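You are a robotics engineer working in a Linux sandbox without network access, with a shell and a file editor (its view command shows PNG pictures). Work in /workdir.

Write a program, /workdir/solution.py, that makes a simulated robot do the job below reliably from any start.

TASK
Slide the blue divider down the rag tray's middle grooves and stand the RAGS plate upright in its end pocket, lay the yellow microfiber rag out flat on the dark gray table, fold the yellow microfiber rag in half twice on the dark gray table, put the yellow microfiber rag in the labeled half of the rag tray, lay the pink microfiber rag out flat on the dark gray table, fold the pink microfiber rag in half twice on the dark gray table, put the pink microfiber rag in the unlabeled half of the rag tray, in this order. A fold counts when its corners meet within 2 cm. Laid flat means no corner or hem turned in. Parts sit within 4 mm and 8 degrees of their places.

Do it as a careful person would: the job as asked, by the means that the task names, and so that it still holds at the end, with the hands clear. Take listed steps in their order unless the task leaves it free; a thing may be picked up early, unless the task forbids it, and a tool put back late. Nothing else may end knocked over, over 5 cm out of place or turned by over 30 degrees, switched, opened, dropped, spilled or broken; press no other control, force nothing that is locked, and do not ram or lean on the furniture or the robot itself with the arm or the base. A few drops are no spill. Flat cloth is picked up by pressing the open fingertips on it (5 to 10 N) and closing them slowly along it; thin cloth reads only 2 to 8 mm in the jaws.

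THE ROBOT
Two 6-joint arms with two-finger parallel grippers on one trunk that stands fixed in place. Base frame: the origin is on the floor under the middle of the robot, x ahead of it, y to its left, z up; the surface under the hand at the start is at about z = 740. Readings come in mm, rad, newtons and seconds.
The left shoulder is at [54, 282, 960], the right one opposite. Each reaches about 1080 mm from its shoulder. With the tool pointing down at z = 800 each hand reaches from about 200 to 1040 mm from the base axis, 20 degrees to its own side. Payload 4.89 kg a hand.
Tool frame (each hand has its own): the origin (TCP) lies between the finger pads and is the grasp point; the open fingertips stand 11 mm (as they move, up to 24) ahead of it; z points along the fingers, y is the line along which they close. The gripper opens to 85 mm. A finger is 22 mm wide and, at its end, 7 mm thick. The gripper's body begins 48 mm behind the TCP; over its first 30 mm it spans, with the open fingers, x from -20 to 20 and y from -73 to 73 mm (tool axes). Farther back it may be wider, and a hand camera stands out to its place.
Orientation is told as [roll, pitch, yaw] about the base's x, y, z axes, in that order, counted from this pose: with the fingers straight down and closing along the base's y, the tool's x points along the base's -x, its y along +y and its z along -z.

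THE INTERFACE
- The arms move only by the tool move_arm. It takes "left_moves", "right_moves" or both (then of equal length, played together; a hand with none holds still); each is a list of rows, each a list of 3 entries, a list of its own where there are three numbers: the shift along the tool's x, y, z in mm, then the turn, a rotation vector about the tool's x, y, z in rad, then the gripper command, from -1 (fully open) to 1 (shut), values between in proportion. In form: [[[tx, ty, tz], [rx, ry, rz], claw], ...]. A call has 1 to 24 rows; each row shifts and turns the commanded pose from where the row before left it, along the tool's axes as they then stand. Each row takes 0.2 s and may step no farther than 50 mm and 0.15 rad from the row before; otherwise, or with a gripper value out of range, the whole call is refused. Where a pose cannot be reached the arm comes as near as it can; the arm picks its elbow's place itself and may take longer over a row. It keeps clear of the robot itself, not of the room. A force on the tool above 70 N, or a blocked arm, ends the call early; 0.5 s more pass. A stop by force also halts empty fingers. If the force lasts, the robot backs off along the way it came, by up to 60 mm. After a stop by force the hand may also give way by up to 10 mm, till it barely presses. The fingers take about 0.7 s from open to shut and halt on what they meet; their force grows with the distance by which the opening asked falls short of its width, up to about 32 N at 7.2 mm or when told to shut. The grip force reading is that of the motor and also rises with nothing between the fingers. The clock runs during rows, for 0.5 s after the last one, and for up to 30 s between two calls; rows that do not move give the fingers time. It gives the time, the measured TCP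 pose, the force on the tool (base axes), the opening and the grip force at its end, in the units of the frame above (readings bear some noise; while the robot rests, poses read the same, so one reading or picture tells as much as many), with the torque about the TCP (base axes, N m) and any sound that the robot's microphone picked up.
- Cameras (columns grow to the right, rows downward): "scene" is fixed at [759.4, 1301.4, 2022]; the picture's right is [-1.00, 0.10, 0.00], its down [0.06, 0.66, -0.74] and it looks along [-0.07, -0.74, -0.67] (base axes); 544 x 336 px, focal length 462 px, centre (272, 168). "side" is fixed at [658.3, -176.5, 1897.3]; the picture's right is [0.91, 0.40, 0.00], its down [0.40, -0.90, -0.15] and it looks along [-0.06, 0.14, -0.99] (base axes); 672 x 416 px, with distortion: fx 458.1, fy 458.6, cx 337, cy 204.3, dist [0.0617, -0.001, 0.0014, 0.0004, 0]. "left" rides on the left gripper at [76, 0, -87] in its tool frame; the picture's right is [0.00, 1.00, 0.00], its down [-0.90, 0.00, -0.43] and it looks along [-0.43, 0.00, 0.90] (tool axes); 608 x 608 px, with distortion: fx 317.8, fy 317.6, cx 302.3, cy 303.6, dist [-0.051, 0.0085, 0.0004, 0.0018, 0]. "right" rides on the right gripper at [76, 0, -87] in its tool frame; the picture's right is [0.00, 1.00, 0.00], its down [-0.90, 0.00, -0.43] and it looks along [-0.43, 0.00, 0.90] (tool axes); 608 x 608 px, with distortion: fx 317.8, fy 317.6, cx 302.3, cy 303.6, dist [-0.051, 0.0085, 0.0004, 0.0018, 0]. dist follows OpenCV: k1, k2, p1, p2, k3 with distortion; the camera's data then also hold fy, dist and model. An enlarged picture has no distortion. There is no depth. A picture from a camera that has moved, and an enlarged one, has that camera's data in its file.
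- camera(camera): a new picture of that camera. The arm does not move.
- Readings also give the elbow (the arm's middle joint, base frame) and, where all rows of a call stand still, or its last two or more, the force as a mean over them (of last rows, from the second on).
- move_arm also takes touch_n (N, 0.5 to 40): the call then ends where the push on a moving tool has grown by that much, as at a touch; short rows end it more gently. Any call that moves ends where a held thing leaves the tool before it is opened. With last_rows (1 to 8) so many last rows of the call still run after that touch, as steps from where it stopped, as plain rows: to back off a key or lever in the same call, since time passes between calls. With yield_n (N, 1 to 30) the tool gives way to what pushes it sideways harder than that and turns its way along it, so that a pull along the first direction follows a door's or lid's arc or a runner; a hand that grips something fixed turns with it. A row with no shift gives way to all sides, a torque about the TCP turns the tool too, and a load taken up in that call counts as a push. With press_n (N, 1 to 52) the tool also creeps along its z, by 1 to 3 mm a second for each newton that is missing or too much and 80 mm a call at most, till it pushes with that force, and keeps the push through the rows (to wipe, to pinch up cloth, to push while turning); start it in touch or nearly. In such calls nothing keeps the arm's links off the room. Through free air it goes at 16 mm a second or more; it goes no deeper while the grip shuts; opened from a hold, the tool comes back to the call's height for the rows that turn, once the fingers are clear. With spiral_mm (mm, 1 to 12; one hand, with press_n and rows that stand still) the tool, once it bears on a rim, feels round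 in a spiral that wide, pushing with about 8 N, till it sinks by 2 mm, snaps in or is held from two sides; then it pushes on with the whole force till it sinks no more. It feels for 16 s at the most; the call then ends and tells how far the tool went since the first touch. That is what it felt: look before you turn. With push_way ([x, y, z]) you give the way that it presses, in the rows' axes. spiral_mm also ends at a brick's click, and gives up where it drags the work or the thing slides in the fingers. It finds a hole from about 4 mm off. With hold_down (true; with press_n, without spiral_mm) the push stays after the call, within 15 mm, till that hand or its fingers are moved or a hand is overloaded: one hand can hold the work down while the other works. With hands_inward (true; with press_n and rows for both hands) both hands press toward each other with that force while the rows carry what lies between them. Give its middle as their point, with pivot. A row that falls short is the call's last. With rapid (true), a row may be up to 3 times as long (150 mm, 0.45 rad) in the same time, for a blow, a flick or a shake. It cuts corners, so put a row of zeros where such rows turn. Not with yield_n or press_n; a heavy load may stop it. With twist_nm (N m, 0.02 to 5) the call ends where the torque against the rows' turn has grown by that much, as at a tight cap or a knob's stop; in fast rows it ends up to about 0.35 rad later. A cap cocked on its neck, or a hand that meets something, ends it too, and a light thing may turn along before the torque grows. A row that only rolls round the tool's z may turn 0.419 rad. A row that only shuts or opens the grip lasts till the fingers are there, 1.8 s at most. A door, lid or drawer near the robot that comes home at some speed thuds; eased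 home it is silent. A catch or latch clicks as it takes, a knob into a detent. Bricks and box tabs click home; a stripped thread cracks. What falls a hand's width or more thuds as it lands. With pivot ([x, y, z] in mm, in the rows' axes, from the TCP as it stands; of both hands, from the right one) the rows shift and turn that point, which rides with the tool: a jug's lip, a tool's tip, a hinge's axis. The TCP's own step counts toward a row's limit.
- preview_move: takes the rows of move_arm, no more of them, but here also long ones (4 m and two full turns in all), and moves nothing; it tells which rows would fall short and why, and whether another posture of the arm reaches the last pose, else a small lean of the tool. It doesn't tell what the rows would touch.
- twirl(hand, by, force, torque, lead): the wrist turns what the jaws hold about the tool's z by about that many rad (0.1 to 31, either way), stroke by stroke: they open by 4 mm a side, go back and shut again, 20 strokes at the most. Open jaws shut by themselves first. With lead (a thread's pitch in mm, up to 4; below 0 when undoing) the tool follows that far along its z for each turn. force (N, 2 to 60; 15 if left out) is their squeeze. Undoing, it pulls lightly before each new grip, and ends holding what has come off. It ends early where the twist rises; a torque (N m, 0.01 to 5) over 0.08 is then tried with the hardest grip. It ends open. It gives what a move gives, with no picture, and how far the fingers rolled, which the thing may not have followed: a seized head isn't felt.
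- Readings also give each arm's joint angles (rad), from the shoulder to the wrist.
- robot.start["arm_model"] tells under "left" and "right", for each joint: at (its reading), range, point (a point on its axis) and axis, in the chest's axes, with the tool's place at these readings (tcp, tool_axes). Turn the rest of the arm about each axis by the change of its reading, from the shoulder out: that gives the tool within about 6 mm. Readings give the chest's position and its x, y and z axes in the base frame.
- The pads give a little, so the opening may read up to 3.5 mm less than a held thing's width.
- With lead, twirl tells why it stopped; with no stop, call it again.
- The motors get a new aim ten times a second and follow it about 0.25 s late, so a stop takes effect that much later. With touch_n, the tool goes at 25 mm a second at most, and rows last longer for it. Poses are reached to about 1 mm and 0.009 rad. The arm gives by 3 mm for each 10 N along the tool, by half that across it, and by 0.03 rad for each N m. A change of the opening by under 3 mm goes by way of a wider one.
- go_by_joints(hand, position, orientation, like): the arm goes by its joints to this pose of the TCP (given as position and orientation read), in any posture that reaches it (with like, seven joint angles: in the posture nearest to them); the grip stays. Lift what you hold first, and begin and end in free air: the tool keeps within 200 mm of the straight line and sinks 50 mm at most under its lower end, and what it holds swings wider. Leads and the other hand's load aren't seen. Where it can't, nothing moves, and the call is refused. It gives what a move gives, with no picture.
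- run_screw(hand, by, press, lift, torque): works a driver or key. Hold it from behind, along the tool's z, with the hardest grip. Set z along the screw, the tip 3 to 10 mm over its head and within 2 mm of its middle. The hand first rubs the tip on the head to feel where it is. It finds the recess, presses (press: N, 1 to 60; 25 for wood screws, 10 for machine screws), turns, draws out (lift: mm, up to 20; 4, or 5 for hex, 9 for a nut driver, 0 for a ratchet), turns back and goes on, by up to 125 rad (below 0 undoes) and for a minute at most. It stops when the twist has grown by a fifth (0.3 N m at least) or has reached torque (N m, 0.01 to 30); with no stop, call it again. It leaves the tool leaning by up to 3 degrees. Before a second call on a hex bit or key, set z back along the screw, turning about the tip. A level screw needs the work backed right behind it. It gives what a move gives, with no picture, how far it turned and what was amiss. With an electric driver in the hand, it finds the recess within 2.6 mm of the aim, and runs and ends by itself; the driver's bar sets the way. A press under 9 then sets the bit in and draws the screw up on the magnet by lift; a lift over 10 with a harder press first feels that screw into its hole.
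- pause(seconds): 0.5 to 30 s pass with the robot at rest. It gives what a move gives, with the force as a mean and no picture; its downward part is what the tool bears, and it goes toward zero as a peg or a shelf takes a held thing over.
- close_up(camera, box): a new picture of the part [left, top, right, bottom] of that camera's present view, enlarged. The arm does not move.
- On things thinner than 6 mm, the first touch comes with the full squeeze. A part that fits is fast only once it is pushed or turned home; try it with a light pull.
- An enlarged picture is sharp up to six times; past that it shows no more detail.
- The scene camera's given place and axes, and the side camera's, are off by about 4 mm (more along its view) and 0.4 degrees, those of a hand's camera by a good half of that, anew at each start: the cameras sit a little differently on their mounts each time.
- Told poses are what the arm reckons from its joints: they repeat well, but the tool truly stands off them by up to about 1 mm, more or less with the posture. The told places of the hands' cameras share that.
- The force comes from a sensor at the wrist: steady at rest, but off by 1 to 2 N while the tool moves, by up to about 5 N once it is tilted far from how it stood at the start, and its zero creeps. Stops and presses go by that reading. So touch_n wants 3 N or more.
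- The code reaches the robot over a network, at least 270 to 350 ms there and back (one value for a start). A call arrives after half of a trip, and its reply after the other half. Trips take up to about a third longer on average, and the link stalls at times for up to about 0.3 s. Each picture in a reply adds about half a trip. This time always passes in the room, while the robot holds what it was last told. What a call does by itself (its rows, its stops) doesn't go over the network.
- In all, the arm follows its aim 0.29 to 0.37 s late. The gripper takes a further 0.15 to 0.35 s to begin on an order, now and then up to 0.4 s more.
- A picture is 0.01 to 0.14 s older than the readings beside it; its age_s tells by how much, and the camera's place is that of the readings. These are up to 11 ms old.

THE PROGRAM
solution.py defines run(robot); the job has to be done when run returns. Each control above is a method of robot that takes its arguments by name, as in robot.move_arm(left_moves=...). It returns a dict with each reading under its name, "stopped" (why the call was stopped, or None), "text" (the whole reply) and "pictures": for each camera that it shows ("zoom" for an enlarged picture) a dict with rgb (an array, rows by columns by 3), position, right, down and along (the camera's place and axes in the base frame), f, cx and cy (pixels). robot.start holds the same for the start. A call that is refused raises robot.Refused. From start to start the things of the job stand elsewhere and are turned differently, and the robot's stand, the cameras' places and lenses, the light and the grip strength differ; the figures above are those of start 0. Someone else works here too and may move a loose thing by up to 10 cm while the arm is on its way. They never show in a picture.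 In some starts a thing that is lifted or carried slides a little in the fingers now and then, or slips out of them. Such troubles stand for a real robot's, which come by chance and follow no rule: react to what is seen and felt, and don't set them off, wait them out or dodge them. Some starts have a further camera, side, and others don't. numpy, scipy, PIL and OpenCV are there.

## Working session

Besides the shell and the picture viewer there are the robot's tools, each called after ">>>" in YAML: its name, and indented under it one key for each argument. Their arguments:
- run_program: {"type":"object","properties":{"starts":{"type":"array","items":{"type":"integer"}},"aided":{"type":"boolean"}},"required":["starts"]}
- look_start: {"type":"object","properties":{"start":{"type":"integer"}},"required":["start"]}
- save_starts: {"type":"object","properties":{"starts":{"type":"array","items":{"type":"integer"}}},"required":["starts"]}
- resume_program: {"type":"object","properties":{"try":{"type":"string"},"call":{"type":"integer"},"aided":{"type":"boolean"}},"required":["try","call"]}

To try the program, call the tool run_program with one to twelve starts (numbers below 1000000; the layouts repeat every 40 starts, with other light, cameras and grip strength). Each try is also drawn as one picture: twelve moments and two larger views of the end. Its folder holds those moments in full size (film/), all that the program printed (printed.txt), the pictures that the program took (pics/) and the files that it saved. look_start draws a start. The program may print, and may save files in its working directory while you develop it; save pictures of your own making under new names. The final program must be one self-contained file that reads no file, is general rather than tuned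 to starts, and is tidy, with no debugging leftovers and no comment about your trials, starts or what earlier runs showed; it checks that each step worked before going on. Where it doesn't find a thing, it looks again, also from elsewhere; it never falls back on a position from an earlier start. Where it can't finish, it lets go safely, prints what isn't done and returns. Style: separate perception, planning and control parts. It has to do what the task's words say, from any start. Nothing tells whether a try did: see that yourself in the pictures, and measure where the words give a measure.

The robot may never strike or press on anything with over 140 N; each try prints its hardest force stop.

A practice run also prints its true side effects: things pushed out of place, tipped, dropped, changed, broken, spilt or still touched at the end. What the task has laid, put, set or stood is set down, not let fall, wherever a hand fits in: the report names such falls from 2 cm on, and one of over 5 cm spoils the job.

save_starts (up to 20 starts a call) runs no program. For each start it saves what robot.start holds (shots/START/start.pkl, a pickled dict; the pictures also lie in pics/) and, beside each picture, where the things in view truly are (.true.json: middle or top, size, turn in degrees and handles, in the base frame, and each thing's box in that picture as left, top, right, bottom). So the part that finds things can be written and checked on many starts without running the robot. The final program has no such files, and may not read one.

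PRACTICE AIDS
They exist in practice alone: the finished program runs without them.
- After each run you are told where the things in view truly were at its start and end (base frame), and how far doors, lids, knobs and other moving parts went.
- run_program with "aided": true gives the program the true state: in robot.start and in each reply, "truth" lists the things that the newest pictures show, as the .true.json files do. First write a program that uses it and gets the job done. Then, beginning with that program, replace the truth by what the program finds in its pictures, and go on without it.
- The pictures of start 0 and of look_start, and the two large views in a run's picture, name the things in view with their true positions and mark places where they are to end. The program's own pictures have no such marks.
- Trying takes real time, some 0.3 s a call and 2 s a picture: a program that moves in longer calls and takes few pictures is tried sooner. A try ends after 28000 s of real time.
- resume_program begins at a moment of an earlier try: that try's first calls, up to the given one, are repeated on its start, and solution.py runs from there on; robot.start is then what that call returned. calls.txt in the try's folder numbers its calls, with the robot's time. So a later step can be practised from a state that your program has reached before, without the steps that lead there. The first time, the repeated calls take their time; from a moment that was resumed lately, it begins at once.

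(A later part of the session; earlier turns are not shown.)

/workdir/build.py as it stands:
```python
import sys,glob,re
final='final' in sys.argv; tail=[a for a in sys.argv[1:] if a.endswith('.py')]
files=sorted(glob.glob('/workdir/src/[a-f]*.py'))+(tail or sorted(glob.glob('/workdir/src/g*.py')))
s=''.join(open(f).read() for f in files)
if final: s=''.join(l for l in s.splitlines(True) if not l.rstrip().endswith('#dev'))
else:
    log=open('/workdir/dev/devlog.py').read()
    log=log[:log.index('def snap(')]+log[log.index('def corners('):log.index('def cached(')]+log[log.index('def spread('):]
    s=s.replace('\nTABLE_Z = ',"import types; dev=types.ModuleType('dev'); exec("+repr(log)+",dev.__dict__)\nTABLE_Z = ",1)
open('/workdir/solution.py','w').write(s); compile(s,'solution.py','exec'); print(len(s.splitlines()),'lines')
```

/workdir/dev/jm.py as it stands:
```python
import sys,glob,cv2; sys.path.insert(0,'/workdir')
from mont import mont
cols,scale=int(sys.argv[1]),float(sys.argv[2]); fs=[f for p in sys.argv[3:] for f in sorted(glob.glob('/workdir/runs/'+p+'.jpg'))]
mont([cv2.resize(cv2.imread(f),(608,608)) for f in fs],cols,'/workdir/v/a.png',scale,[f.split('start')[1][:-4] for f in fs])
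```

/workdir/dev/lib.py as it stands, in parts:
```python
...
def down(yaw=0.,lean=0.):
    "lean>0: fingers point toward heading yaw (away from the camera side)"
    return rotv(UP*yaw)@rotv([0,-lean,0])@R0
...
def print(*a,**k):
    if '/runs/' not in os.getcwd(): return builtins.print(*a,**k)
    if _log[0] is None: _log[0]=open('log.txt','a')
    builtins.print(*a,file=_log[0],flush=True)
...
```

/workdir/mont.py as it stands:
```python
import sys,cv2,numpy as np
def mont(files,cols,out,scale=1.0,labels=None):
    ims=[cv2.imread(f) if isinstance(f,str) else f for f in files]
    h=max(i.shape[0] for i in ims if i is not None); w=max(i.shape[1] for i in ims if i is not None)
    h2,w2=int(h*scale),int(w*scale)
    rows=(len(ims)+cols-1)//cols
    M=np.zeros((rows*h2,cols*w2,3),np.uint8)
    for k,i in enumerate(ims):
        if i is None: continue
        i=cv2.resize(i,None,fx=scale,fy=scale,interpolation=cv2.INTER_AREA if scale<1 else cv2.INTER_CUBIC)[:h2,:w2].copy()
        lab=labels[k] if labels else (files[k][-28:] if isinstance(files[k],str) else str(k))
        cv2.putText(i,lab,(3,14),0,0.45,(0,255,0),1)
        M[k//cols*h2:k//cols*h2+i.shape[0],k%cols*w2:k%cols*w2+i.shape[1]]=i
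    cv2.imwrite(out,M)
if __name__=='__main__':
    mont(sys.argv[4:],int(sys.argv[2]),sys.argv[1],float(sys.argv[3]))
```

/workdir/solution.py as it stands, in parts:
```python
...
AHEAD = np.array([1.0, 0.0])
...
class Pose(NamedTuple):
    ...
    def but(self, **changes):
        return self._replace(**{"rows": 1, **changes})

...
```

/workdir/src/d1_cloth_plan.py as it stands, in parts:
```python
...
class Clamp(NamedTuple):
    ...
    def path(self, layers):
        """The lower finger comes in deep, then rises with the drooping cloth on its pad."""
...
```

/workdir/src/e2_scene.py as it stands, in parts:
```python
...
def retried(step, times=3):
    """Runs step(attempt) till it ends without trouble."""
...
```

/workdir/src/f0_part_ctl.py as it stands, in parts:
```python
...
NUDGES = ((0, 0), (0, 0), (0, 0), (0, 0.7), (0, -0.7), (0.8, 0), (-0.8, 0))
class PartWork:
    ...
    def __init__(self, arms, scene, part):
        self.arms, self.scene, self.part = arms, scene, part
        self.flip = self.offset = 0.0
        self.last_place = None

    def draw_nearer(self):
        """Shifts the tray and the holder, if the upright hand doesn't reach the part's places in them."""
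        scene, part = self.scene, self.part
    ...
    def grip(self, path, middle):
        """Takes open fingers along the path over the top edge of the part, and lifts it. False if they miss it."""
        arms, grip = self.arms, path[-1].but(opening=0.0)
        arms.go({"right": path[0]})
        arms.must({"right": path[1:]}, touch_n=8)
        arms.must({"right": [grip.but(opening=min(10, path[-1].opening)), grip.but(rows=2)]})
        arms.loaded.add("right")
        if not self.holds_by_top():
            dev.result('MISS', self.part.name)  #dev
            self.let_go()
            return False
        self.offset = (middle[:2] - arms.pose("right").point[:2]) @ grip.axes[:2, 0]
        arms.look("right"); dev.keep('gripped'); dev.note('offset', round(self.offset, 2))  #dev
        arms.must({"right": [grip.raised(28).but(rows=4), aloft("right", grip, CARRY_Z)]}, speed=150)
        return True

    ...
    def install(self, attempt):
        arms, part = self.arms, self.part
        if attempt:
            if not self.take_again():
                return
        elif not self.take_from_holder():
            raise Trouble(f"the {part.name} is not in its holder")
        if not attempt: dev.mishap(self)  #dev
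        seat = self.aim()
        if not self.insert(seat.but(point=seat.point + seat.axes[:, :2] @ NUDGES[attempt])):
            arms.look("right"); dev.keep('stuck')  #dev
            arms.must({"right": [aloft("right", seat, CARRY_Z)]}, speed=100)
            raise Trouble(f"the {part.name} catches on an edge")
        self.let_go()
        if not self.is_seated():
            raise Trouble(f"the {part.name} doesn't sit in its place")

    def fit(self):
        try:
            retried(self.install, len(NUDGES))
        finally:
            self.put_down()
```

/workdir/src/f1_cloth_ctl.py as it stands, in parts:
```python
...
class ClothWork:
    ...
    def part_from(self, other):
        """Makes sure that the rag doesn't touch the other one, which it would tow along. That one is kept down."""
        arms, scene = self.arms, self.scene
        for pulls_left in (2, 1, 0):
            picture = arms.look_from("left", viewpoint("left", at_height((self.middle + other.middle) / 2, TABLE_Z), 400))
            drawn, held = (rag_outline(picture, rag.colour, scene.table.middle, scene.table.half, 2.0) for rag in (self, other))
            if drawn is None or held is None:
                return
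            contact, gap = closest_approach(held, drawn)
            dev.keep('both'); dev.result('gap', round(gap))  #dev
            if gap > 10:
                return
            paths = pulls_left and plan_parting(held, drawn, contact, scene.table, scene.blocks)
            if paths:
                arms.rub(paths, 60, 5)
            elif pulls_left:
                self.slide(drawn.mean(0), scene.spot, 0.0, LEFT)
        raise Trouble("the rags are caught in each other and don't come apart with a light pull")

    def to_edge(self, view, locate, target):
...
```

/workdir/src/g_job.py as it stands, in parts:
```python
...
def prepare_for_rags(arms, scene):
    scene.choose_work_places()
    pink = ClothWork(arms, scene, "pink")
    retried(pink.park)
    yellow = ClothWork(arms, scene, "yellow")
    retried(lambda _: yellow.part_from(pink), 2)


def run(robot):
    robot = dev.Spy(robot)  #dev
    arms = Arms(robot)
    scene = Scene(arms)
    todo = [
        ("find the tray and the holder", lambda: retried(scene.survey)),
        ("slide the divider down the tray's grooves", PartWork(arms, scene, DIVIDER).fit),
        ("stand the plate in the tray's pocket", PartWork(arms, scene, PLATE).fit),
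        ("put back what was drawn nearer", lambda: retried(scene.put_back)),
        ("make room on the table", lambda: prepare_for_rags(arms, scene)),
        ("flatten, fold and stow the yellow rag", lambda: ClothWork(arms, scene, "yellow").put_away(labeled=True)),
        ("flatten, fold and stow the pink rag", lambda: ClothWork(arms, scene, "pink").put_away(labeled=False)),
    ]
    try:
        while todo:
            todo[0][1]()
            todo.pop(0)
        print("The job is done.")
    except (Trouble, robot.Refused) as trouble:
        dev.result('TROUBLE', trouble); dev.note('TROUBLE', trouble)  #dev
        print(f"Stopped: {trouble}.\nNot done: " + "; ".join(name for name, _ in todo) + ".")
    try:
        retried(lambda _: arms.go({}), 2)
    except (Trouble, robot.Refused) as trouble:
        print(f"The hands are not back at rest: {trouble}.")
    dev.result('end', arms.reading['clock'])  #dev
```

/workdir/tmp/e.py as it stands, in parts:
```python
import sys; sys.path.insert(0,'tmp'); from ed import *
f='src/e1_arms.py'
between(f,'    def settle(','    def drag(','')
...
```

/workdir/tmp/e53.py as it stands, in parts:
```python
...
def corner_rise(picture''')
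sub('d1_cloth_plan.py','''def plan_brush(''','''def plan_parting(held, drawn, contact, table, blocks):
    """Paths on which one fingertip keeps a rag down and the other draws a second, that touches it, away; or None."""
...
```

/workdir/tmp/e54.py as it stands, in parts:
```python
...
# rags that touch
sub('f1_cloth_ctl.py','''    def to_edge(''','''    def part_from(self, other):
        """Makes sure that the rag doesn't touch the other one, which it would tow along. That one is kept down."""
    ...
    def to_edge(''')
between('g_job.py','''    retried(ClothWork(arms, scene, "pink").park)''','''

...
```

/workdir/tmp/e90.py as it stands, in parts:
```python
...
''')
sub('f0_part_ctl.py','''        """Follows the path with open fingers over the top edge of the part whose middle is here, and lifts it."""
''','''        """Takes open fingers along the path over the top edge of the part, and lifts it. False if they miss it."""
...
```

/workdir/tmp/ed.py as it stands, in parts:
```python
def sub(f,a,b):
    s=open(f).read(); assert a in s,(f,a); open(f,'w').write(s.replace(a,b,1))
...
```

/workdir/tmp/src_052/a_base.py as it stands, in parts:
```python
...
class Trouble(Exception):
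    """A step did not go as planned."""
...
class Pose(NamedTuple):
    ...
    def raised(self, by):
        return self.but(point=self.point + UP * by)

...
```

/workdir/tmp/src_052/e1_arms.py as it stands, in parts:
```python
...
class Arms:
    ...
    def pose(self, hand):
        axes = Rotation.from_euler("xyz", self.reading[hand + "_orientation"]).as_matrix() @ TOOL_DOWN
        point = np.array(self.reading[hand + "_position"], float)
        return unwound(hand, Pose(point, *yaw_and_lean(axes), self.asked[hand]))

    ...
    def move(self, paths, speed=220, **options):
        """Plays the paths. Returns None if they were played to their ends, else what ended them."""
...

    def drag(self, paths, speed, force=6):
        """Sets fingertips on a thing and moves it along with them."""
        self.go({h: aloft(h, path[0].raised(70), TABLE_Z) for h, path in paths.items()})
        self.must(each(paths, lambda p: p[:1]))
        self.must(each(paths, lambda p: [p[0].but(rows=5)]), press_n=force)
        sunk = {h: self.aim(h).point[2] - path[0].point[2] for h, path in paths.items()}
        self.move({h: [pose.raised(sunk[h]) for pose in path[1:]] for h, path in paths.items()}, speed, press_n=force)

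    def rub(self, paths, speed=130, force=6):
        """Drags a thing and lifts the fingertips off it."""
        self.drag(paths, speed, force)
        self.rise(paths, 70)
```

```bash
cd /workdir; tail -32 runs/064_start67/log.txt | cut -c1-260; python3 dev/jm.py 3 0.75 '064_start67/1[1-6]_*'
```

```text
[132.4 #63] rub:1595 n=2 l [898, 183, 823] F[0.1, 0.1, -0.5] w83.2
[134.4 #64] view:2050 n=5 l [872, 207, 1043] F[-0.2, -0.5, -0.5] w83.2 r [480, -429, 1000] F[0.1, 0.6, 0.2] w85.1
TOP 67 12_park_P
[138.1 #67] look_from:1581 n=6 l [660, 329, 1140] F[-0.2, 0.0, 0.0] w83.2 r [480, -430, 1000] F[0.0, 0.2, 0.3] w85.1
[140.6 #69] look_from:1581 n=5 l [766, 157, 1139] F[-0.2, -0.3, -0.1] w83.2 r [481, -431, 1001] F[-0.4, 0.3, 0.0] w85.1
TOP 67 13_both
[144.8 #71] drag:1586 n=10 l [861, 173, 841] F[-0.6, -0.4, 0.5] w0.0 r [703, 135, 842] F[0.6, 0.7, 0.4] w0.0
[146.1 #72] drag:1587 n=2 l [861, 173, 771] F[-1.0, 0.1, 0.8] w0.0 r [705, 135, 772] F[0.8, 0.9, 1.0] w0.0
[148.0 #73] drag:1588 n=5 press_n l [862, 173, 767] F[0.0, 0.3, 3.7] w0.0 r [705, 137, 765] F[0.6, -0.9, 6.2] w0.0
[151.1 #74] drag:1590 n=11 press_n l [858, 173, 767] F[-6.6, -2.4, 5.3] w0.0 r [600, 122, 765] F[9.1, 1.9, 3.5] w0.0
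[152.4 #75] rub:1595 n=2 l [858, 173, 833] F[-7.4, -1.7, -0.8] w0.0 r [600, 123, 832] F[6.8, 1.8, -0.5] w0.0
[155.3 #76] look_from:1581 n=9 l [764, 157, 1140] F[-0.3, 0.0, 0.1] w85.1 r [479, -428, 1005] F[0.2, 0.7, -0.1] w85.1
TOP 67 14_both
[159.5 #78] drag:1586 n=10 l [864, 181, 841] F[-0.5, 0.2, 0.0] w0.0 r [712, 136, 838] F[0.2, 0.5, 0.2] w0.0
[160.9 #79] drag:1587 n=2 l [865, 182, 770] F[-0.4, 0.1, 1.4] w0.0 r [713, 136, 770] F[0.8, 0.6, 0.6] w0.0
[162.8 #80] drag:1588 n=5 press_n l [866, 182, 769] F[-0.3, 0.4, 3.9] w0.0 r [714, 139, 765] F[0.2, -0.7, 6.5] w0.0
[165.9 #81] drag:1590 n=11 press_n l [865, 182, 768] F[0.9, 0.6, 5.5] w0.0 r [607, 120, 766] F[1.7, 0.8, 4.4] w0.0
[167.2 #82] rub:1595 n=2 l [865, 182, 835] F[-0.1, -0.1, -0.7] w0.0 r [606, 119, 833] F[0.0, 0.3, -0.7] w0.0
[170.0 #83] look_from:1581 n=9 l [766, 159, 1141] F[-0.1, 0.3, 0.0] w85.1 r [482, -431, 999] F[0.2, 0.9, 0.0] w85.1
TOP 67 15_both
RETRY <lambda> the rags are caught in each other and don't come apart with a light pull
[172.1 #85] look_from:1581 n=3 l [766, 157, 1140] F[-0.5, 0.4, -0.1] w85.1 r [480, -430, 1000] F[0.6, 0.7, 0.7] w85.1
TOP 67 16_both
[175.8 #87] drag:1586 n=9 l [762, 162, 842] F[-1.3, -0.3, -0.5] w0.0 r [648, 109, 840] F[0.8, 1.6, 0.3] w0.0
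[177.1 #88] drag:1587 n=2 l [763, 162, 770] F[-1.4, -0.6, 0.2] w0.0 r [649, 109, 771] F[0.6, 0.6, 0.7] w0.0
[179.0 #89] drag:1588 n=5 press_n l [764, 160, 765] F[-2.5, 0.9, 5.5] w0.0 r [649, 111, 766] F[0.5, -0.5, 4.3] w0.0
[181.9 #90] drag:1590 n=10 press_n l [757, 150, 765] F[-18.1, -4.5, 7.6] w0.0 r [560, 91, 766] F[21.4, 5.9, 3.0] w0.0
[183.2 #91] rub:1595 n=2 l [755, 150, 830] F[-16.6, -4.3, -0.4] w0.0 r [560, 91, 834] F[17.3, 5.0, -1.0] w0.0
[185.0 #92] look_from:1581 n=9 l [738, 131, 946] F[-2.2, -2.0, 1.8] w42.9 r [550, -68, 918] F[-1.2, -1.4, 1.1] w48.6 stopped in row 5 (left hand): the force on the tool passed its limit at 90 N (the readings are from after the stop); the commanded pose is now 
RETRY <lambda> stopped in row 5 (left hand): the force on the tool passed its limit at 90 N (the readings are from after the stop); the commanded pose is now the measured one
TROUBLE stopped in row 5 (left hand): the force on the tool passed its limit at 90 N (the readings are from after the stop); the commanded pose is now the measured one
[187.8 #93] <lambda>:2431 n=7 l [480, 432, 997] F[0.2, -0.2, -0.2] w85.1 r [486, -428, 1001] F[0.1, 0.7, 0.2] w85.1
```

View /workdir/v/a.png

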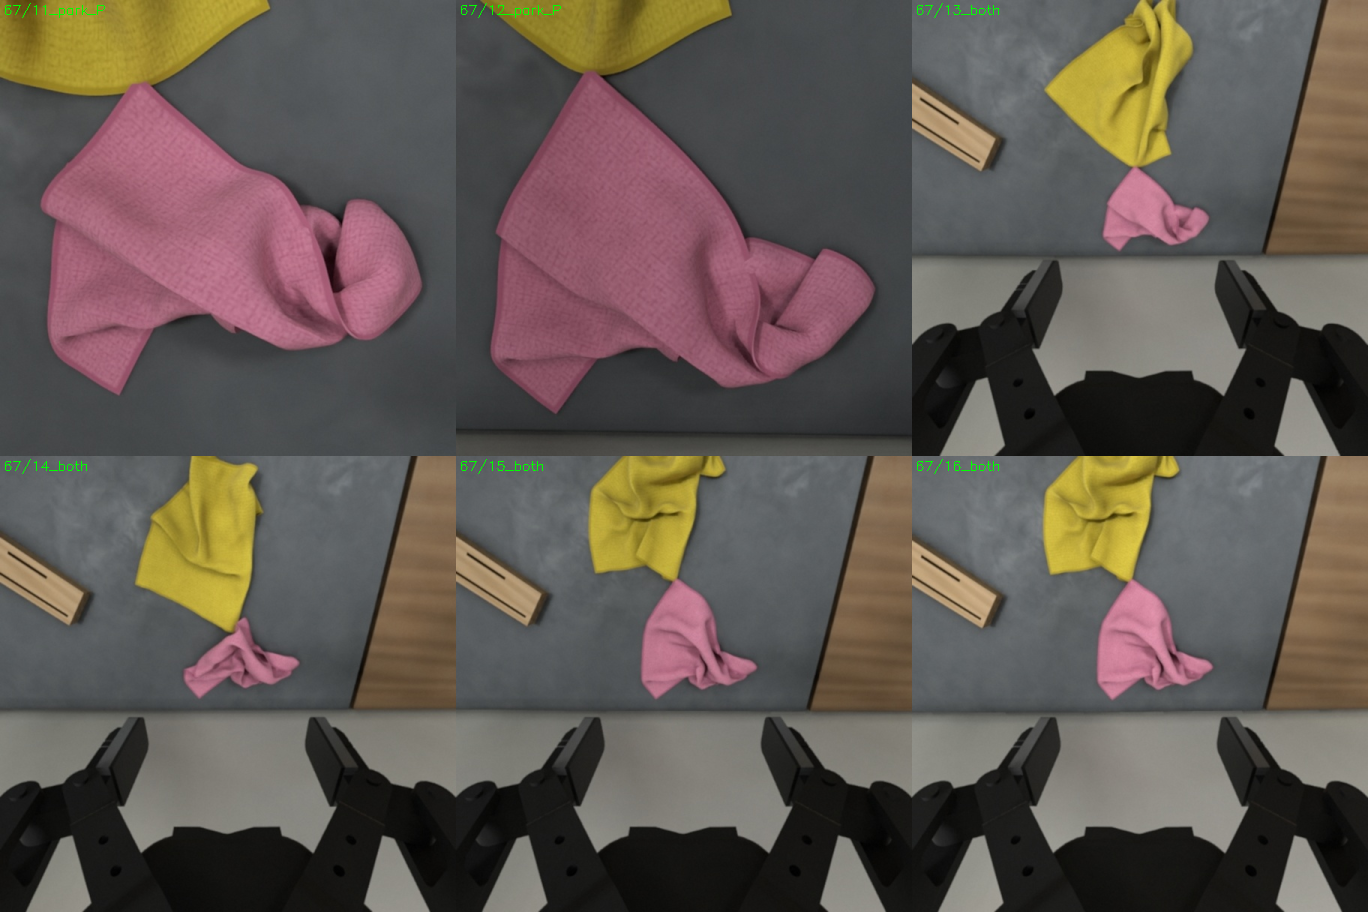

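```bash
cd /workdir; grep -n 'left the tool' -B7 runs/064_start63/log.txt | cut -c1-230 | head -90
```

```text
17-[32.8 #19] look_from:1581 n=3 l [480, 430, 1000] F[0.6, -0.5, 0.0] w85.2 r [960, -208, 927] F[-0.3, 0.2, -0.3] w85.2
18-TOP 63 02_holder
19-holder [ 920.1 -202.8] 91.7 0.56 90.5 -47.5
20-[35.8 #21] drag:1586 n=4 l [480, 430, 1000] F[0.1, -0.5, 0.5] w85.2 r [914, -203, 856] F[-0.2, -0.1, 0.3] w85.2
21-[37.3 #22] drag:1587 n=2 r [914, -204, 786] F[-0.2, 0.1, 0.3] w85.2
22-[40.0 #23] drag:1588 n=5 press_n r [914, -204, 779] F[-4.4, -1.1, 12.5] w85.2
23-[41.9 #24] drag:1590 n=4 press_n r [897, -207, 779] F[5.8, 1.0, 10.3] w85.2
24:[43.2 #25] rub:1595 n=2 r [896, -208, 788] F[-0.3, -0.1, 0.7] w74.4 stopped in row 2 (right hand): the held thing left the tool; the commanded pose is now the measured one
--
35-[59.4 #33] grip:1803 n=3 r [927, -204, 800] F[-0.6, 0.3, 0.7] w3.9
36-TOP 63 05_gripped
37-offset -0.33
38-[62.2 #35] grip:1811 n=6 r [926, -205, 885] F[0.1, 0.6, -0.8] w3.9
39-[65.3 #36] look_from:1581 n=10 l [480, 430, 1000] F[1.4, -0.5, 0.7] w85.2 r [816, -499, 885] F[0.0, 0.5, -0.2] w0.0
40-TOP 63 06_hover
41-tray (array([ 0.1, -0. ]), np.float64(-0.04))
42:[67.0 #38] lower:1891 n=1 r [816, -498, 885] F[0.1, 0.1, 0.7] w0.0 stopped in row 1 (right hand): the held thing left the tool; the commanded pose is now the measured one
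43:RETRY install stopped in row 1 (right hand): the held thing left the tool; the commanded pose is now the measured one
--
71-slab 1.0 [ 823.3 -476.5  770.5] [ 2.6 -0.5  9.6]
72-[122.3 #59] look_from:1581 n=11 l [812, 331, 1140] F[-0.3, -0.5, 0.4] w85.2 r [480, -429, 1000] F[-0.1, 0.3, 0.0] w85.2
73-[124.5 #61] look_from:1581 n=3 l [811, 330, 1140] F[0.5, -0.9, -1.2] w85.2 r [480, -430, 1001] F[0.5, 0.2, -0.3] w85.2
74-[127.6 #63] pinch_up:1857 n=7 l [479, 431, 1001] F[0.7, -0.3, -0.1] w85.2 r [828, -495, 842] F[0.4, -0.8, -0.5] w72.0
75-[129.1 #64] pinch_up:1858 n=2 r [826, -484, 800] F[0.1, -1.4, -0.4] w72.0
76-[132.2 #65] pinch_up:1859 n=10 touch_n r [824, -479, 776] F[0.0, -1.5, -0.4] w72.0
77-[135.4 #66] pinch_up:1862 n=9 r [824, -479, 780] F[0.3, -1.2, -0.5] w57.6
78:[137.8 #67] pinch_up:1865 n=7 r [824, -480, 864] F[0.5, -1.3, -0.9] w54.9 stopped in row 7 (right hand): the held thing left the tool; the commanded pose is now the measured one
79:RETRY install stopped in row 7 (right hand): the held thing left the tool; the commanded pose is now the measured one
--
120-[226.8 #101] let_go:1925 n=10 r [559, -60, 760] F[0.1, 0.2, 0.5] w77.1
121-[228.3 #102] let_go:1926 n=2 r [560, -60, 810] F[0.3, 0.4, 0.1] w77.1
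122-[231.8 #103] take_lying:1880 n=12 l [480, 431, 1000] F[0.2, -0.2, 0.4] w85.2 r [487, -61, 800] F[-0.2, 0.1, -1.7] w48.9
123-TOP 63 23_edge_divider
124-[239.3 #105] take_lying:1882 n=21 r [545, -59, 783] F[-0.3, 0.4, -2.3] w3.9
125-TOP 63 24_edged_divider
126-[243.0 #107] take_lying:1885 n=9 r [646, -60, 886] F[-0.2, 0.2, -0.2] w3.9
127:[246.9 #108] lower_into_tray:1933 n=13 l [480, 430, 1000] F[0.5, -0.2, 0.8] w85.2 r [815, -500, 885] F[0.2, 0.3, 0.0] w0.0 stopped in row 13 (right hand): the held thing left the tool; the commanded pose is now the measured on
128:RETRY install stopped in row 13 (right hand): the held thing left the tool; the commanded pose is now the measured one
--
169-[339.8 #140] look_from:1581 n=8 l [812, 329, 1137] F[-0.3, -0.8, 0.0] w85.2 r [480, -430, 1000] F[0.4, 0.1, 0.3] w84.9
170-[342.1 #142] look_from:1581 n=3 l [811, 330, 1141] F[0.3, -0.6, 0.0] w85.2 r [480, -430, 1000] F[0.5, 0.4, 0.2] w84.9
171-[345.6 #144] pinch_up:1857 n=7 l [479, 428, 999] F[0.4, 0.0, 0.1] w85.2 r [751, -311, 818] F[0.3, -0.2, 0.8] w72.0
172-[347.1 #145] pinch_up:1858 n=2 r [752, -310, 772] F[0.0, 0.0, 0.4] w72.0
173-[349.8 #146] pinch_up:1859 n=10 touch_n r [752, -310, 756] F[0.3, 0.7, 2.0] w72.0 stopped in row 9 (right hand): the force on the tool changed by as much as was asked; the commanded pose now lies on the row's line, as far alon
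174-[353.4 #147] pinch_up:1862 n=9 r [751, -310, 760] F[-0.1, 0.0, 0.7] w57.9
175-[356.1 #148] pinch_up:1865 n=8 r [751, -311, 884] F[0.2, -0.1, 0.1] w57.9
176:[360.8 #149] take_lying:1874 n=16 l [480, 430, 1000] F[0.8, -0.2, 0.7] w85.2 r [649, -60, 886] F[0.5, -0.1, 0.0] w55.5 heard: thud stopped in row 16 (right hand): the held thing left the tool; the commanded pose is now the mea
177:RETRY install stopped in row 16 (right hand): the held thing left the tool; the commanded pose is now the measured one
--
218-[445.2 #183] let_go:1925 n=10 r [560, -60, 760] F[0.4, 0.3, 0.7] w77.7
219-[446.7 #184] let_go:1926 n=2 r [560, -60, 810] F[0.4, -0.1, 0.1] w77.7
220-[450.3 #185] take_lying:1880 n=12 l [480, 430, 1000] F[0.7, -0.7, 0.1] w85.2 r [486, -60, 800] F[0.0, 0.6, -1.4] w48.3
221-TOP 63 43_edge_divider
222-[457.4 #187] take_lying:1882 n=21 r [546, -59, 784] F[-0.3, 0.6, -2.2] w3.9
223-TOP 63 44_edged_divider
224-[460.8 #189] take_lying:1885 n=9 r [645, -60, 885] F[-0.1, 0.2, -0.3] w3.9
225:[464.9 #190] lower_into_tray:1933 n=13 l [480, 430, 1000] F[0.5, -0.7, -0.3] w85.2 r [817, -499, 884] F[0.2, 0.9, 0.0] w0.0 heard: thud stopped in row 13 (right hand): the held thing left the tool; the commanded pose is now th
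226:RETRY install stopped in row 13 (right hand): the held thing left the tool; the commanded pose is now the measured one
--
365-TOP 63 69_layflat_Y
366-flat? [154.6 114.2 161.  312.2] [32.8 15.   0.1 46.5] 0.29 0.62
367-draw 3.08 290 [149.8 157.4] 76 76 -2.38 False False 0
368-[755.8 #315] drag:1586 n=10 l [687, 134, 828] F[0.5, -0.8, 1.4] w85.2 r [479, -430, 1000] F[0.2, -0.3, 0.4] w85.2
369-[757.9 #316] drag:1587 n=2 l [686, 134, 757] F[0.5, -0.8, 1.1] w83.1
370-[760.0 #317] drag:1588 n=5 press_n l [686, 134, 753] F[0.2, -0.5, 5.5] w84.0
371-[765.9 #318] drag:1590 n=24 press_n l [765, 69, 753] F[-1.3, -0.6, 7.1] w84.0
372:[767.2 #319] rub:1595 n=2 l [766, 70, 773] F[1.0, -0.3, 0.4] w83.1 stopped in row 2 (left hand): the held thing left the tool; the commanded pose is now the measured one
--
467-[944.9 #406] look_from:1581 n=9 l [480, 470, 1000] F[1.4, -0.3, -0.1] w85.2 r [608, 121, 857] F[-0.7, -3.8, -0.8] w84.9
468-TOP 63 80_rise_Y
469-to_edge [ 44.9 -81.8  43.1 207. ] 0.01
470-[949.4 #408] drag:1586 n=9 l [724, 71, 828] F[0.7, -0.6, 0.5] w85.2 r [479, -430, 999] F[-0.2, 0.1, 0.4] w84.9
471-[950.8 #409] drag:1587 n=2 l [724, 72, 757] F[0.2, -0.9, 0.7] w85.2
472-[952.9 #410] drag:1588 n=5 press_n l [724, 72, 752] F[-0.1, -0.1, 5.9] w85.2
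473-[955.9 #411] drag:1590 n=6 press_n l [715, 10, 753] F[0.1, 1.6, 7.1] w82.5
474:[957.3 #412] rub:1595 n=2 l [715, 10, 780] F[1.1, -0.4, 0.3] w84.3 stopped in row 2 (left hand): the held thing left the tool; the commanded pose is now the measured one
--
573-TOP 63 98_layflat_P
574-flat? [203.4 227.3 203.4 227.3] [56.7 33.8  7.3 43.7] 0.332 0.73
575-draw 2.83 303 [ 204.4 -128.9] 78 78 -1.01 False False 0
576-[1164.3 #508] drag:1586 n=5 l [1014, 118, 832] F[-1.4, -1.5, 0.8] w83.1 r [480, -430, 1000] F[0.2, 0.0, 0.6] w85.2
577-[1165.8 #509] drag:1587 n=2 l [1014, 119, 761] F[-1.3, -1.5, 1.1] w83.1
578-[1167.8 #510] drag:1588 n=5 press_n l [1017, 119, 757] F[-1.6, -0.4, 1.0] w83.1
579-[1174.2 #511] drag:1590 n=23 press_n l [769, 71, 752] F[-2.5, -0.2, 9.5] w83.1
580:[1175.6 #512] rub:1595 n=2 l [770, 71, 779] F[0.5, -0.4, 0.7] w85.2 stopped in row 2 (left hand): the held thing left the tool; the commanded pose is now the measured one
--
626-[1262.0 #553] look_from:1581 n=9 l [478, 470, 999] F[0.3, -0.8, -0.5] w85.2 r [610, 120, 854] F[-0.1, -3.5, -0.9] w85.2
627-TOP 63 104_rise_P
628-to_edge [ 45.  -81.6  45.  206.6] 0.01
629-[1265.8 #555] drag:1586 n=9 l [726, 72, 826] F[0.6, -0.4, 1.0] w85.2 r [480, -430, 998] F[0.7, -0.2, 0.3] w85.2
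```

View /workdir/runs/064_start67/film.png

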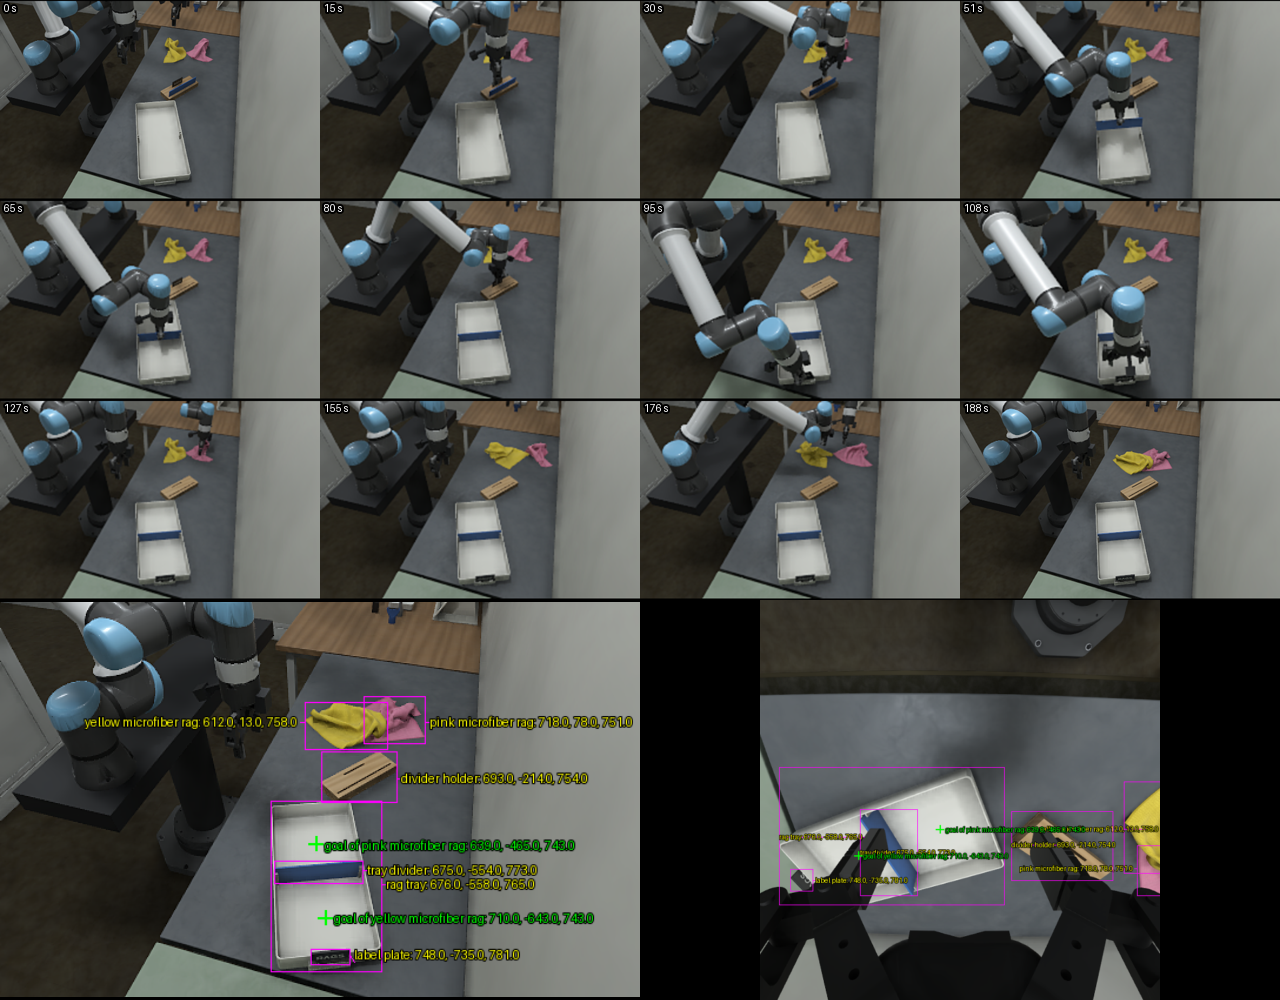

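```bash
cd /workdir; cat > tmp/e91.py <<'EOF'
from ed import *
sub('e1_arms.py','def drag(self, paths, speed, force=6):','def drag(self, paths, speed, force=6, **options):')
sub('e1_arms.py','''        self.move({h: [pose.raised(sunk[h]) for pose in path[1:]] for h, path in paths.items()}, speed, press_n=force)
''','''        onward = {h: [pose.raised(sunk[h]) for pose in path[1:]] for h, path in paths.items()}
        self.move(onward, speed, press_n=force, **options)
''')
sub('e1_arms.py','def rub(self, paths, speed=130, force=6):','def rub(self, paths, speed=130, force=6, **options):')
sub('e1_arms.py','self.drag(paths, speed, force)\n','self.drag(paths, speed, force, **options)\n')
sub('f1_cloth_ctl.py','''        """Makes sure that the rag doesn't touch the other one, which it would tow along. That one is kept down."""
''','''        """Draws the rag clear of the other one, which it would tow along. False if a light pull doesn't part them."""
''')
sub('f1_cloth_ctl.py','''            if drawn is None or held is None:
                return
''','''            if drawn is None or held is None:
                return True
''')
sub('f1_cloth_ctl.py','''            if gap > 10:
                return
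''','''            if gap > 10:
                return True
''')
sub('f1_cloth_ctl.py','arms.rub(paths, 60, 5)','arms.rub(paths, 60, 5, touch_n=4)')
sub('f1_cloth_ctl.py','''        raise Trouble("the rags are caught in each other and don't come apart with a light pull")
''','''        return False
''')
sub('g_job.py','''    retried(lambda _: yellow.part_from(pink), 2)
''','''    if not retried(lambda _: yellow.part_from(pink)):
        raise Trouble("the rags are caught in each other and don't come apart with a light pull")
''')
sub('f0_part_ctl.py','''        self.last_place = None

''','''        self.last_place = None
        self.nudges = itertools.cycle(NUDGES)

''')
sub('f0_part_ctl.py','NUDGES[attempt]','next(self.nudges)')
sub('f0_part_ctl.py','retried(self.install, len(NUDGES))','retried(self.install, 12)')
EOF
cd src; PYTHONPATH=../tmp python3 ../tmp/e91.py; cd ..; python3 build.py; python3 dev/lint.py; : > tmp/results.txt
```

```text
2437 lines
undefined {}
unused ['pixel']
attrs set()
```

>>> run_program:
  starts: [67,107]

```text
start 67: the program ran to its end; ended at 173 s after 85 calls; force stops 0; side effects: none; picture: runs/065_start67/film.png
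truly, at the start (base frame, mm): rag tray middle [677.0, -559.0, 765.0], turned 22.0 degrees; tray divider middle [711.0, -228.0, 775.0], turned -126.0 degrees; label plate middle [675.0, -201.0, 775.0], turned -126.0 degrees; yellow microfiber rag middle [565.0, 156.0, 760.0], its own corners [[572.0, 238.0, 741.0], [542.0, 141.0, 743.0], [542.0, 2.0, 741.0], [624.0, 218.0, 741.0]], 31% lying open; dark gray table top [700.0, -155.0, 740.0], turned -90.0 degrees; labeled half of the rag tray top [711.0, -644.0, 743.0], turned 22.0 degrees; pink microfiber rag middle [751.0, 198.0, 763.0], its own corners [[769.0, 298.0, 741.0], [750.0, 208.0, 741.0], [840.0, 126.0, 741.0], [654.0, 149.0, 743.0]], 26% lying open; unlabeled half of the rag tray top [639.0, -466.0, 743.0], turned 22.0 degrees; divider holder middle [693.0, -215.0, 754.0], turned -126.0 degrees
truly, at the end (base frame, mm): rag tray middle [676.0, -558.0, 765.0], turned 22.0 degrees; tray divider middle [675.0, -554.0, 773.0], turned -158.0 degrees; label plate middle [747.0, -735.0, 781.0], turned 22.0 degrees; yellow microfiber rag middle [620.0, 158.0, 754.0], its own corners [[592.0, 226.0, 741.0], [529.0, 157.0, 741.0], [635.0, -14.0, 741.0], [753.0, 226.0, 741.0]], 48% lying open; dark gray table top [700.0, -155.0, 740.0], turned -90.0 degrees; labeled half of the rag tray top [709.0, -643.0, 743.0], turned 22.0 degrees; pink microfiber rag middle [890.0, 196.0, 755.0], its own corners [[875.0, 285.0, 741.0], [898.0, 197.0, 741.0], [982.0, 117.0, 741.0], [768.0, 151.0, 742.0]], 30% lying open; unlabeled half of the rag tray top [639.0, -465.0, 743.0], turned 22.0 degrees; divider holder middle [693.0, -214.0, 754.0], turned -126.0 degrees
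Stopped: the rags are caught in each other and don't come apart with a light pull.
Not done: make room on the table; flatten, fold and stow the yellow rag; flatten, fold and stow the pink rag.

start 107: the program ran to its end; ended at 181 s after 86 calls; force stops 0; side effects: none; picture: runs/065_start107/film.png
truly, at the start (base frame, mm): rag tray middle [677.0, -559.0, 765.0], turned 22.0 degrees; tray divider middle [711.0, -228.0, 775.0], turned -126.0 degrees; label plate middle [675.0, -201.0, 775.0], turned -126.0 degrees; yellow microfiber rag middle [565.0, 156.0, 760.0], its own corners [[572.0, 238.0, 741.0], [542.0, 141.0, 743.0], [542.0, 2.0, 741.0], [624.0, 218.0, 741.0]], 31% lying open; dark gray table top [700.0, -155.0, 740.0], turned -90.0 degrees; labeled half of the rag tray top [711.0, -644.0, 743.0], turned 22.0 degrees; pink microfiber rag middle [751.0, 198.0, 763.0], its own corners [[769.0, 298.0, 741.0], [750.0, 208.0, 741.0], [840.0, 126.0, 741.0], [654.0, 149.0, 743.0]], 26% lying open; unlabeled half of the rag tray top [639.0, -466.0, 743.0], turned 22.0 degrees; divider holder middle [693.0, -215.0, 754.0], turned -126.0 degrees
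truly, at the end (base frame, mm): rag tray middle [676.0, -559.0, 765.0], turned 22.0 degrees; tray divider middle [674.0, -555.0, 773.0], turned -158.0 degrees; label plate middle [747.0, -736.0, 781.0], turned 22.0 degrees; yellow microfiber rag middle [607.0, 161.0, 756.0], its own corners [[579.0, 231.0, 741.0], [535.0, 145.0, 741.0], [631.0, -8.0, 741.0], [729.0, 238.0, 741.0]], 44% lying open; dark gray table top [700.0, -155.0, 740.0], turned -90.0 degrees; labeled half of the rag tray top [710.0, -644.0, 743.0], turned 22.0 degrees; pink microfiber rag middle [883.0, 193.0, 755.0], its own corners [[876.0, 285.0, 741.0], [897.0, 199.0, 741.0], [976.0, 109.0, 741.0], [746.0, 164.0, 741.0]], 33% lying open; unlabeled half of the rag tray top [639.0, -465.0, 743.0], turned 22.0 degrees; divider holder middle [693.0, -215.0, 754.0], turned -126.0 degrees
Stopped: the rags are caught in each other and don't come apart with a light pull.
Not done: make room on the table; flatten, fold and stow the yellow rag; flatten, fold and stow the pink rag.
```

```bash
cd /workdir; cp -r src tmp/src_065; python3 build.py final; cat dev/lint.py | head -40; python3 dev/lint.py; grep -n -i 'dev\b\|debug\|trial\|start [0-9]\|TODO\|open(\|pickle\|truth' solution.py; awk 'length>130' solution.py | wc -l; awk '{print length}' solution.py | sort -n | tail -3; python3 -m pyflakes solution.py 2>&1 | head; python3 -m pycodestyle --max-line-length=135 solution.py 2>&1 | head
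```

```text
2390 lines
import ast,builtins,sys,re
src=open('/workdir/solution.py').read(); t=ast.parse(src)
bound=set(dir(builtins)); used={}; attrs=set(); defs={}
for n in ast.walk(t):
    if isinstance(n,ast.Name): (used.setdefault(n.id,n.lineno) if isinstance(n.ctx,ast.Load) else bound.add(n.id))
    elif isinstance(n,(ast.FunctionDef,ast.ClassDef)): bound.add(n.name); defs[n.name]=n.lineno
    elif isinstance(n,ast.arg): bound.add(n.arg)
    elif isinstance(n,ast.alias): bound.add((n.asname or n.name).split('.')[0])
    elif isinstance(n,ast.ExceptHandler) and n.name: bound.add(n.name)
    elif isinstance(n,ast.Attribute): attrs.add(n.attr)
print('undefined',{k:v for k,v in used.items() if k not in bound})
top=[x.id for n in t.body if isinstance(n,ast.Assign) for x in ast.walk(n) if isinstance(x,ast.Name) and isinstance(x.ctx,ast.Store)]
print('unused',[k for k in [*defs,*top] if k not in used and k not in attrs and not k.startswith('__') and k!='run'])
stored={n.attr for n in ast.walk(t) if isinstance(n,ast.Attribute) and isinstance(n.ctx,ast.Store)}|set(defs)|{n.target.id for n in ast.walk(t) if isinstance(n,ast.AnnAssign)}
print('attrs',{(n.attr,n.lineno) for n in ast.walk(t) if isinstance(n,ast.Attribute) and isinstance(n.value,ast.Name) and n.value.id in('self','arms','scene','part') and n.attr not in stored and n.attr[0]!='_'})
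undefined {}
unused []
attrs set()
2371:    todo = [
2381:        while todo:
2382:            todo[0][1]()
2383:            todo.pop(0)
2386:        print(f"Stopped: {trouble}.\nNot done: " + "; ".join(name for name, _ in todo) + ".")
1
128
129
131
python3.13: No module named pyflakes
python3.13: No module named pycodestyle
```

```bash
cd /workdir; cat > tmp/e92.py <<'EOF'
from ed import *
sub('g_job.py','''    except (Trouble, robot.Refused) as trouble:
        dev.result''','''    except Exception as trouble:
        import traceback; isinstance(trouble, Trouble) or print(traceback.format_exc())  #dev
        dev.result''')
EOF
cd src; PYTHONPATH=../tmp python3 ../tmp/e92.py; cd ..; python3 build.py final; python3 dev/lint.py; awk 'length>130' solution.py; tail -42 solution.py; grep -n -A12 'class TopView' solution.py | tail -5; sed -n '/def world(self, pixels)/,+6p' solution.py
```

```text
2390 lines
undefined {}
unused []
attrs set()
        return [held, held.but(opening=10)] + [self.pose(xy - AHEAD * back, low + up, self.slant, *how) for back, up, *how in rows]
                self.stow(view, labeled, attempt % 3)
            finally:
                self.set_down()

        retried(go_on, 4)
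        self.check_stowed(labeled)


# ---------------------------------------------------------------- the job

def prepare_for_rags(arms, scene):
    scene.choose_work_places()
    pink = ClothWork(arms, scene, "pink")
    retried(pink.park)
    yellow = ClothWork(arms, scene, "yellow")
    if not retried(lambda _: yellow.part_from(pink)):
        raise Trouble("the rags are caught in each other and don't come apart with a light pull")


def run(robot):
    arms = Arms(robot)
    scene = Scene(arms)
    todo = [
        ("find the tray and the holder", lambda: retried(scene.survey)),
        ("slide the divider down the tray's grooves", PartWork(arms, scene, DIVIDER).fit),
        ("stand the plate in the tray's pocket", PartWork(arms, scene, PLATE).fit),
        ("put back what was drawn nearer", lambda: retried(scene.put_back)),
        ("make room on the table", lambda: prepare_for_rags(arms, scene)),
        ("flatten, fold and stow the yellow rag", lambda: ClothWork(arms, scene, "yellow").put_away(labeled=True)),
        ("flatten, fold and stow the pink rag", lambda: ClothWork(arms, scene, "pink").put_away(labeled=False)),
    ]
    try:
        while todo:
            todo[0][1]()
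            todo.pop(0)
        print("The job is done.")
    except Exception as trouble:
        print(f"Stopped: {trouble}.\nNot done: " + "; ".join(name for name, _ in todo) + ".")
    try:
        retried(lambda _: arms.go({}), 2)
    except (Trouble, robot.Refused) as trouble:
        print(f"The hands are not back at rest: {trouble}.")
247-        self.rgb = picture.colours(at_height(self.points, z))
248-        self.shown = picture.shows(at_height(self.points, z))
249-
250-    def world(self, pixels):
251-        return self.middle - (np.asarray(pixels, float)[..., ::-1] - self.half) * self.grain
    def world(self, pixels):
        return self.middle - (np.asarray(pixels, float)[..., ::-1] - self.half) * self.grain


def colour_mask(rgb, colour):
    r, g, b = np.moveaxis(cv2.GaussianBlur(rgb, (0, 0), 0.7).astype(np.float32) + 4, -1, 0)
    if colour == "yellow":
```

```bash
cd /workdir; cat > tmp/e93.py <<'EOF'
from ed import *
sub('d1_cloth_plan.py','''        return [held, held.but(opening=10)] + [self.pose(xy - AHEAD * back, low + up, self.slant, *how) for back, up, *how in rows]
''','''        away = [self.pose(xy - AHEAD * back, low + up, self.slant, *how) for back, up, *how in rows]
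        return [held, held.but(opening=10), *away]
''')
EOF
cd src; PYTHONPATH=../tmp python3 ../tmp/e93.py; cd ..; python3 build.py final; python3 dev/lint.py; cp solution.py tmp/final_066.py
```

```text
2391 lines
undefined {}
unused []
attrs set()
```

>>> run_program:
  starts: [100,103]

```text
start 100: the program ran to its end; ended at 721 s after 340 calls; force stops 0; side effects: none; picture: runs/066_start100/film.png
truly, at the start (base frame, mm): rag tray middle [653.0, -551.0, 765.0], turned -137.0 degrees; tray divider middle [698.0, -192.0, 775.0], turned -75.0 degrees; label plate middle [655.0, -203.0, 775.0], turned -75.0 degrees; yellow microfiber rag middle [559.0, 124.0, 760.0], its own corners [[527.0, 203.0, 745.0], [517.0, 108.0, 741.0], [557.0, -28.0, 751.0], [621.0, 196.0, 742.0]], 32% lying open; dark gray table top [700.0, -155.0, 740.0], turned -90.0 degrees; labeled half of the rag tray top [591.0, -484.0, 743.0], turned -137.0 degrees; pink microfiber rag middle [832.0, 135.0, 761.0], its own corners [[830.0, 247.0, 741.0], [818.0, 144.0, 741.0], [933.0, 70.0, 754.0], [731.0, 93.0, 742.0]], 27% lying open; unlabeled half of the rag tray top [722.0, -625.0, 743.0], turned -137.0 degrees; divider holder middle [676.0, -197.0, 754.0], turned -75.0 degrees
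truly, at the end (base frame, mm): rag tray middle [654.0, -551.0, 765.0], turned -137.0 degrees; tray divider middle [658.0, -555.0, 773.0], turned -137.0 degrees; label plate middle [523.0, -412.0, 781.0], turned -137.0 degrees; yellow microfiber rag middle [591.0, -485.0, 748.0], its own corners [[494.0, -478.0, 747.0], [496.0, -485.0, 747.0], [494.0, -484.0, 745.0], [495.0, -473.0, 755.0]], 27% lying open; dark gray table top [700.0, -155.0, 740.0], turned -90.0 degrees; labeled half of the rag tray top [591.0, -484.0, 743.0], turned -137.0 degrees; pink microfiber rag middle [717.0, -622.0, 748.0], its own corners [[620.0, -619.0, 751.0], [619.0, -620.0, 746.0], [620.0, -619.0, 748.0], [621.0, -617.0, 749.0]], 27% lying open; unlabeled half of the rag tray top [722.0, -625.0, 743.0], turned -137.0 degrees; divider holder middle [677.0, -197.0, 754.0], turned -75.0 degrees
The job is done.

start 103: the program ran to its end; ended at 746 s after 361 calls; force stops 0; side effects: none; picture: runs/066_start103/film.png
truly, at the start (base frame, mm): rag tray middle [812.0, -501.0, 765.0], turned -75.0 degrees; tray divider middle [944.0, -202.0, 775.0], turned -89.0 degrees; label plate middle [900.0, -203.0, 775.0], turned -89.0 degrees; yellow microfiber rag middle [662.0, 189.0, 762.0], its own corners [[690.0, 262.0, 741.0], [630.0, 178.0, 747.0], [587.0, 59.0, 741.0], [739.0, 219.0, 741.0]], 29% lying open; dark gray table top [850.0, -155.0, 740.0], turned -90.0 degrees; labeled half of the rag tray top [724.0, -525.0, 743.0], turned -75.0 degrees; pink microfiber rag middle [942.0, 166.0, 762.0], its own corners [[914.0, 282.0, 741.0], [938.0, 187.0, 741.0], [1063.0, 153.0, 764.0], [886.0, 124.0, 741.0]], 29% lying open; unlabeled half of the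 rag tray top [910.0, -476.0, 743.0], turned -75.0 degrees; divider holder middle [922.0, -202.0, 754.0], turned -89.0 degrees
truly, at the end (base frame, mm): rag tray middle [812.0, -501.0, 765.0], turned -75.0 degrees; tray divider middle [817.0, -500.0, 773.0], turned -75.0 degrees; label plate middle [629.0, -550.0, 781.0], turned -75.0 degrees; yellow microfiber rag middle [724.0, -526.0, 747.0], its own corners [[646.0, -471.0, 749.0], [640.0, -476.0, 745.0], [640.0, -477.0, 747.0], [641.0, -473.0, 748.0]], 27% lying open; dark gray table top [850.0, -155.0, 740.0], turned -90.0 degrees; labeled half of the rag tray top [724.0, -524.0, 743.0], turned -75.0 degrees; pink microfiber rag middle [908.0, -475.0, 748.0], its own corners [[821.0, -426.0, 745.0], [829.0, -422.0, 752.0], [826.0, -423.0, 751.0], [824.0, -429.0, 750.0]], 27% lying open; unlabeled half of the rag tray top [910.0, -475.0, 743.0], turned -75.0 degrees
The job is done.
```

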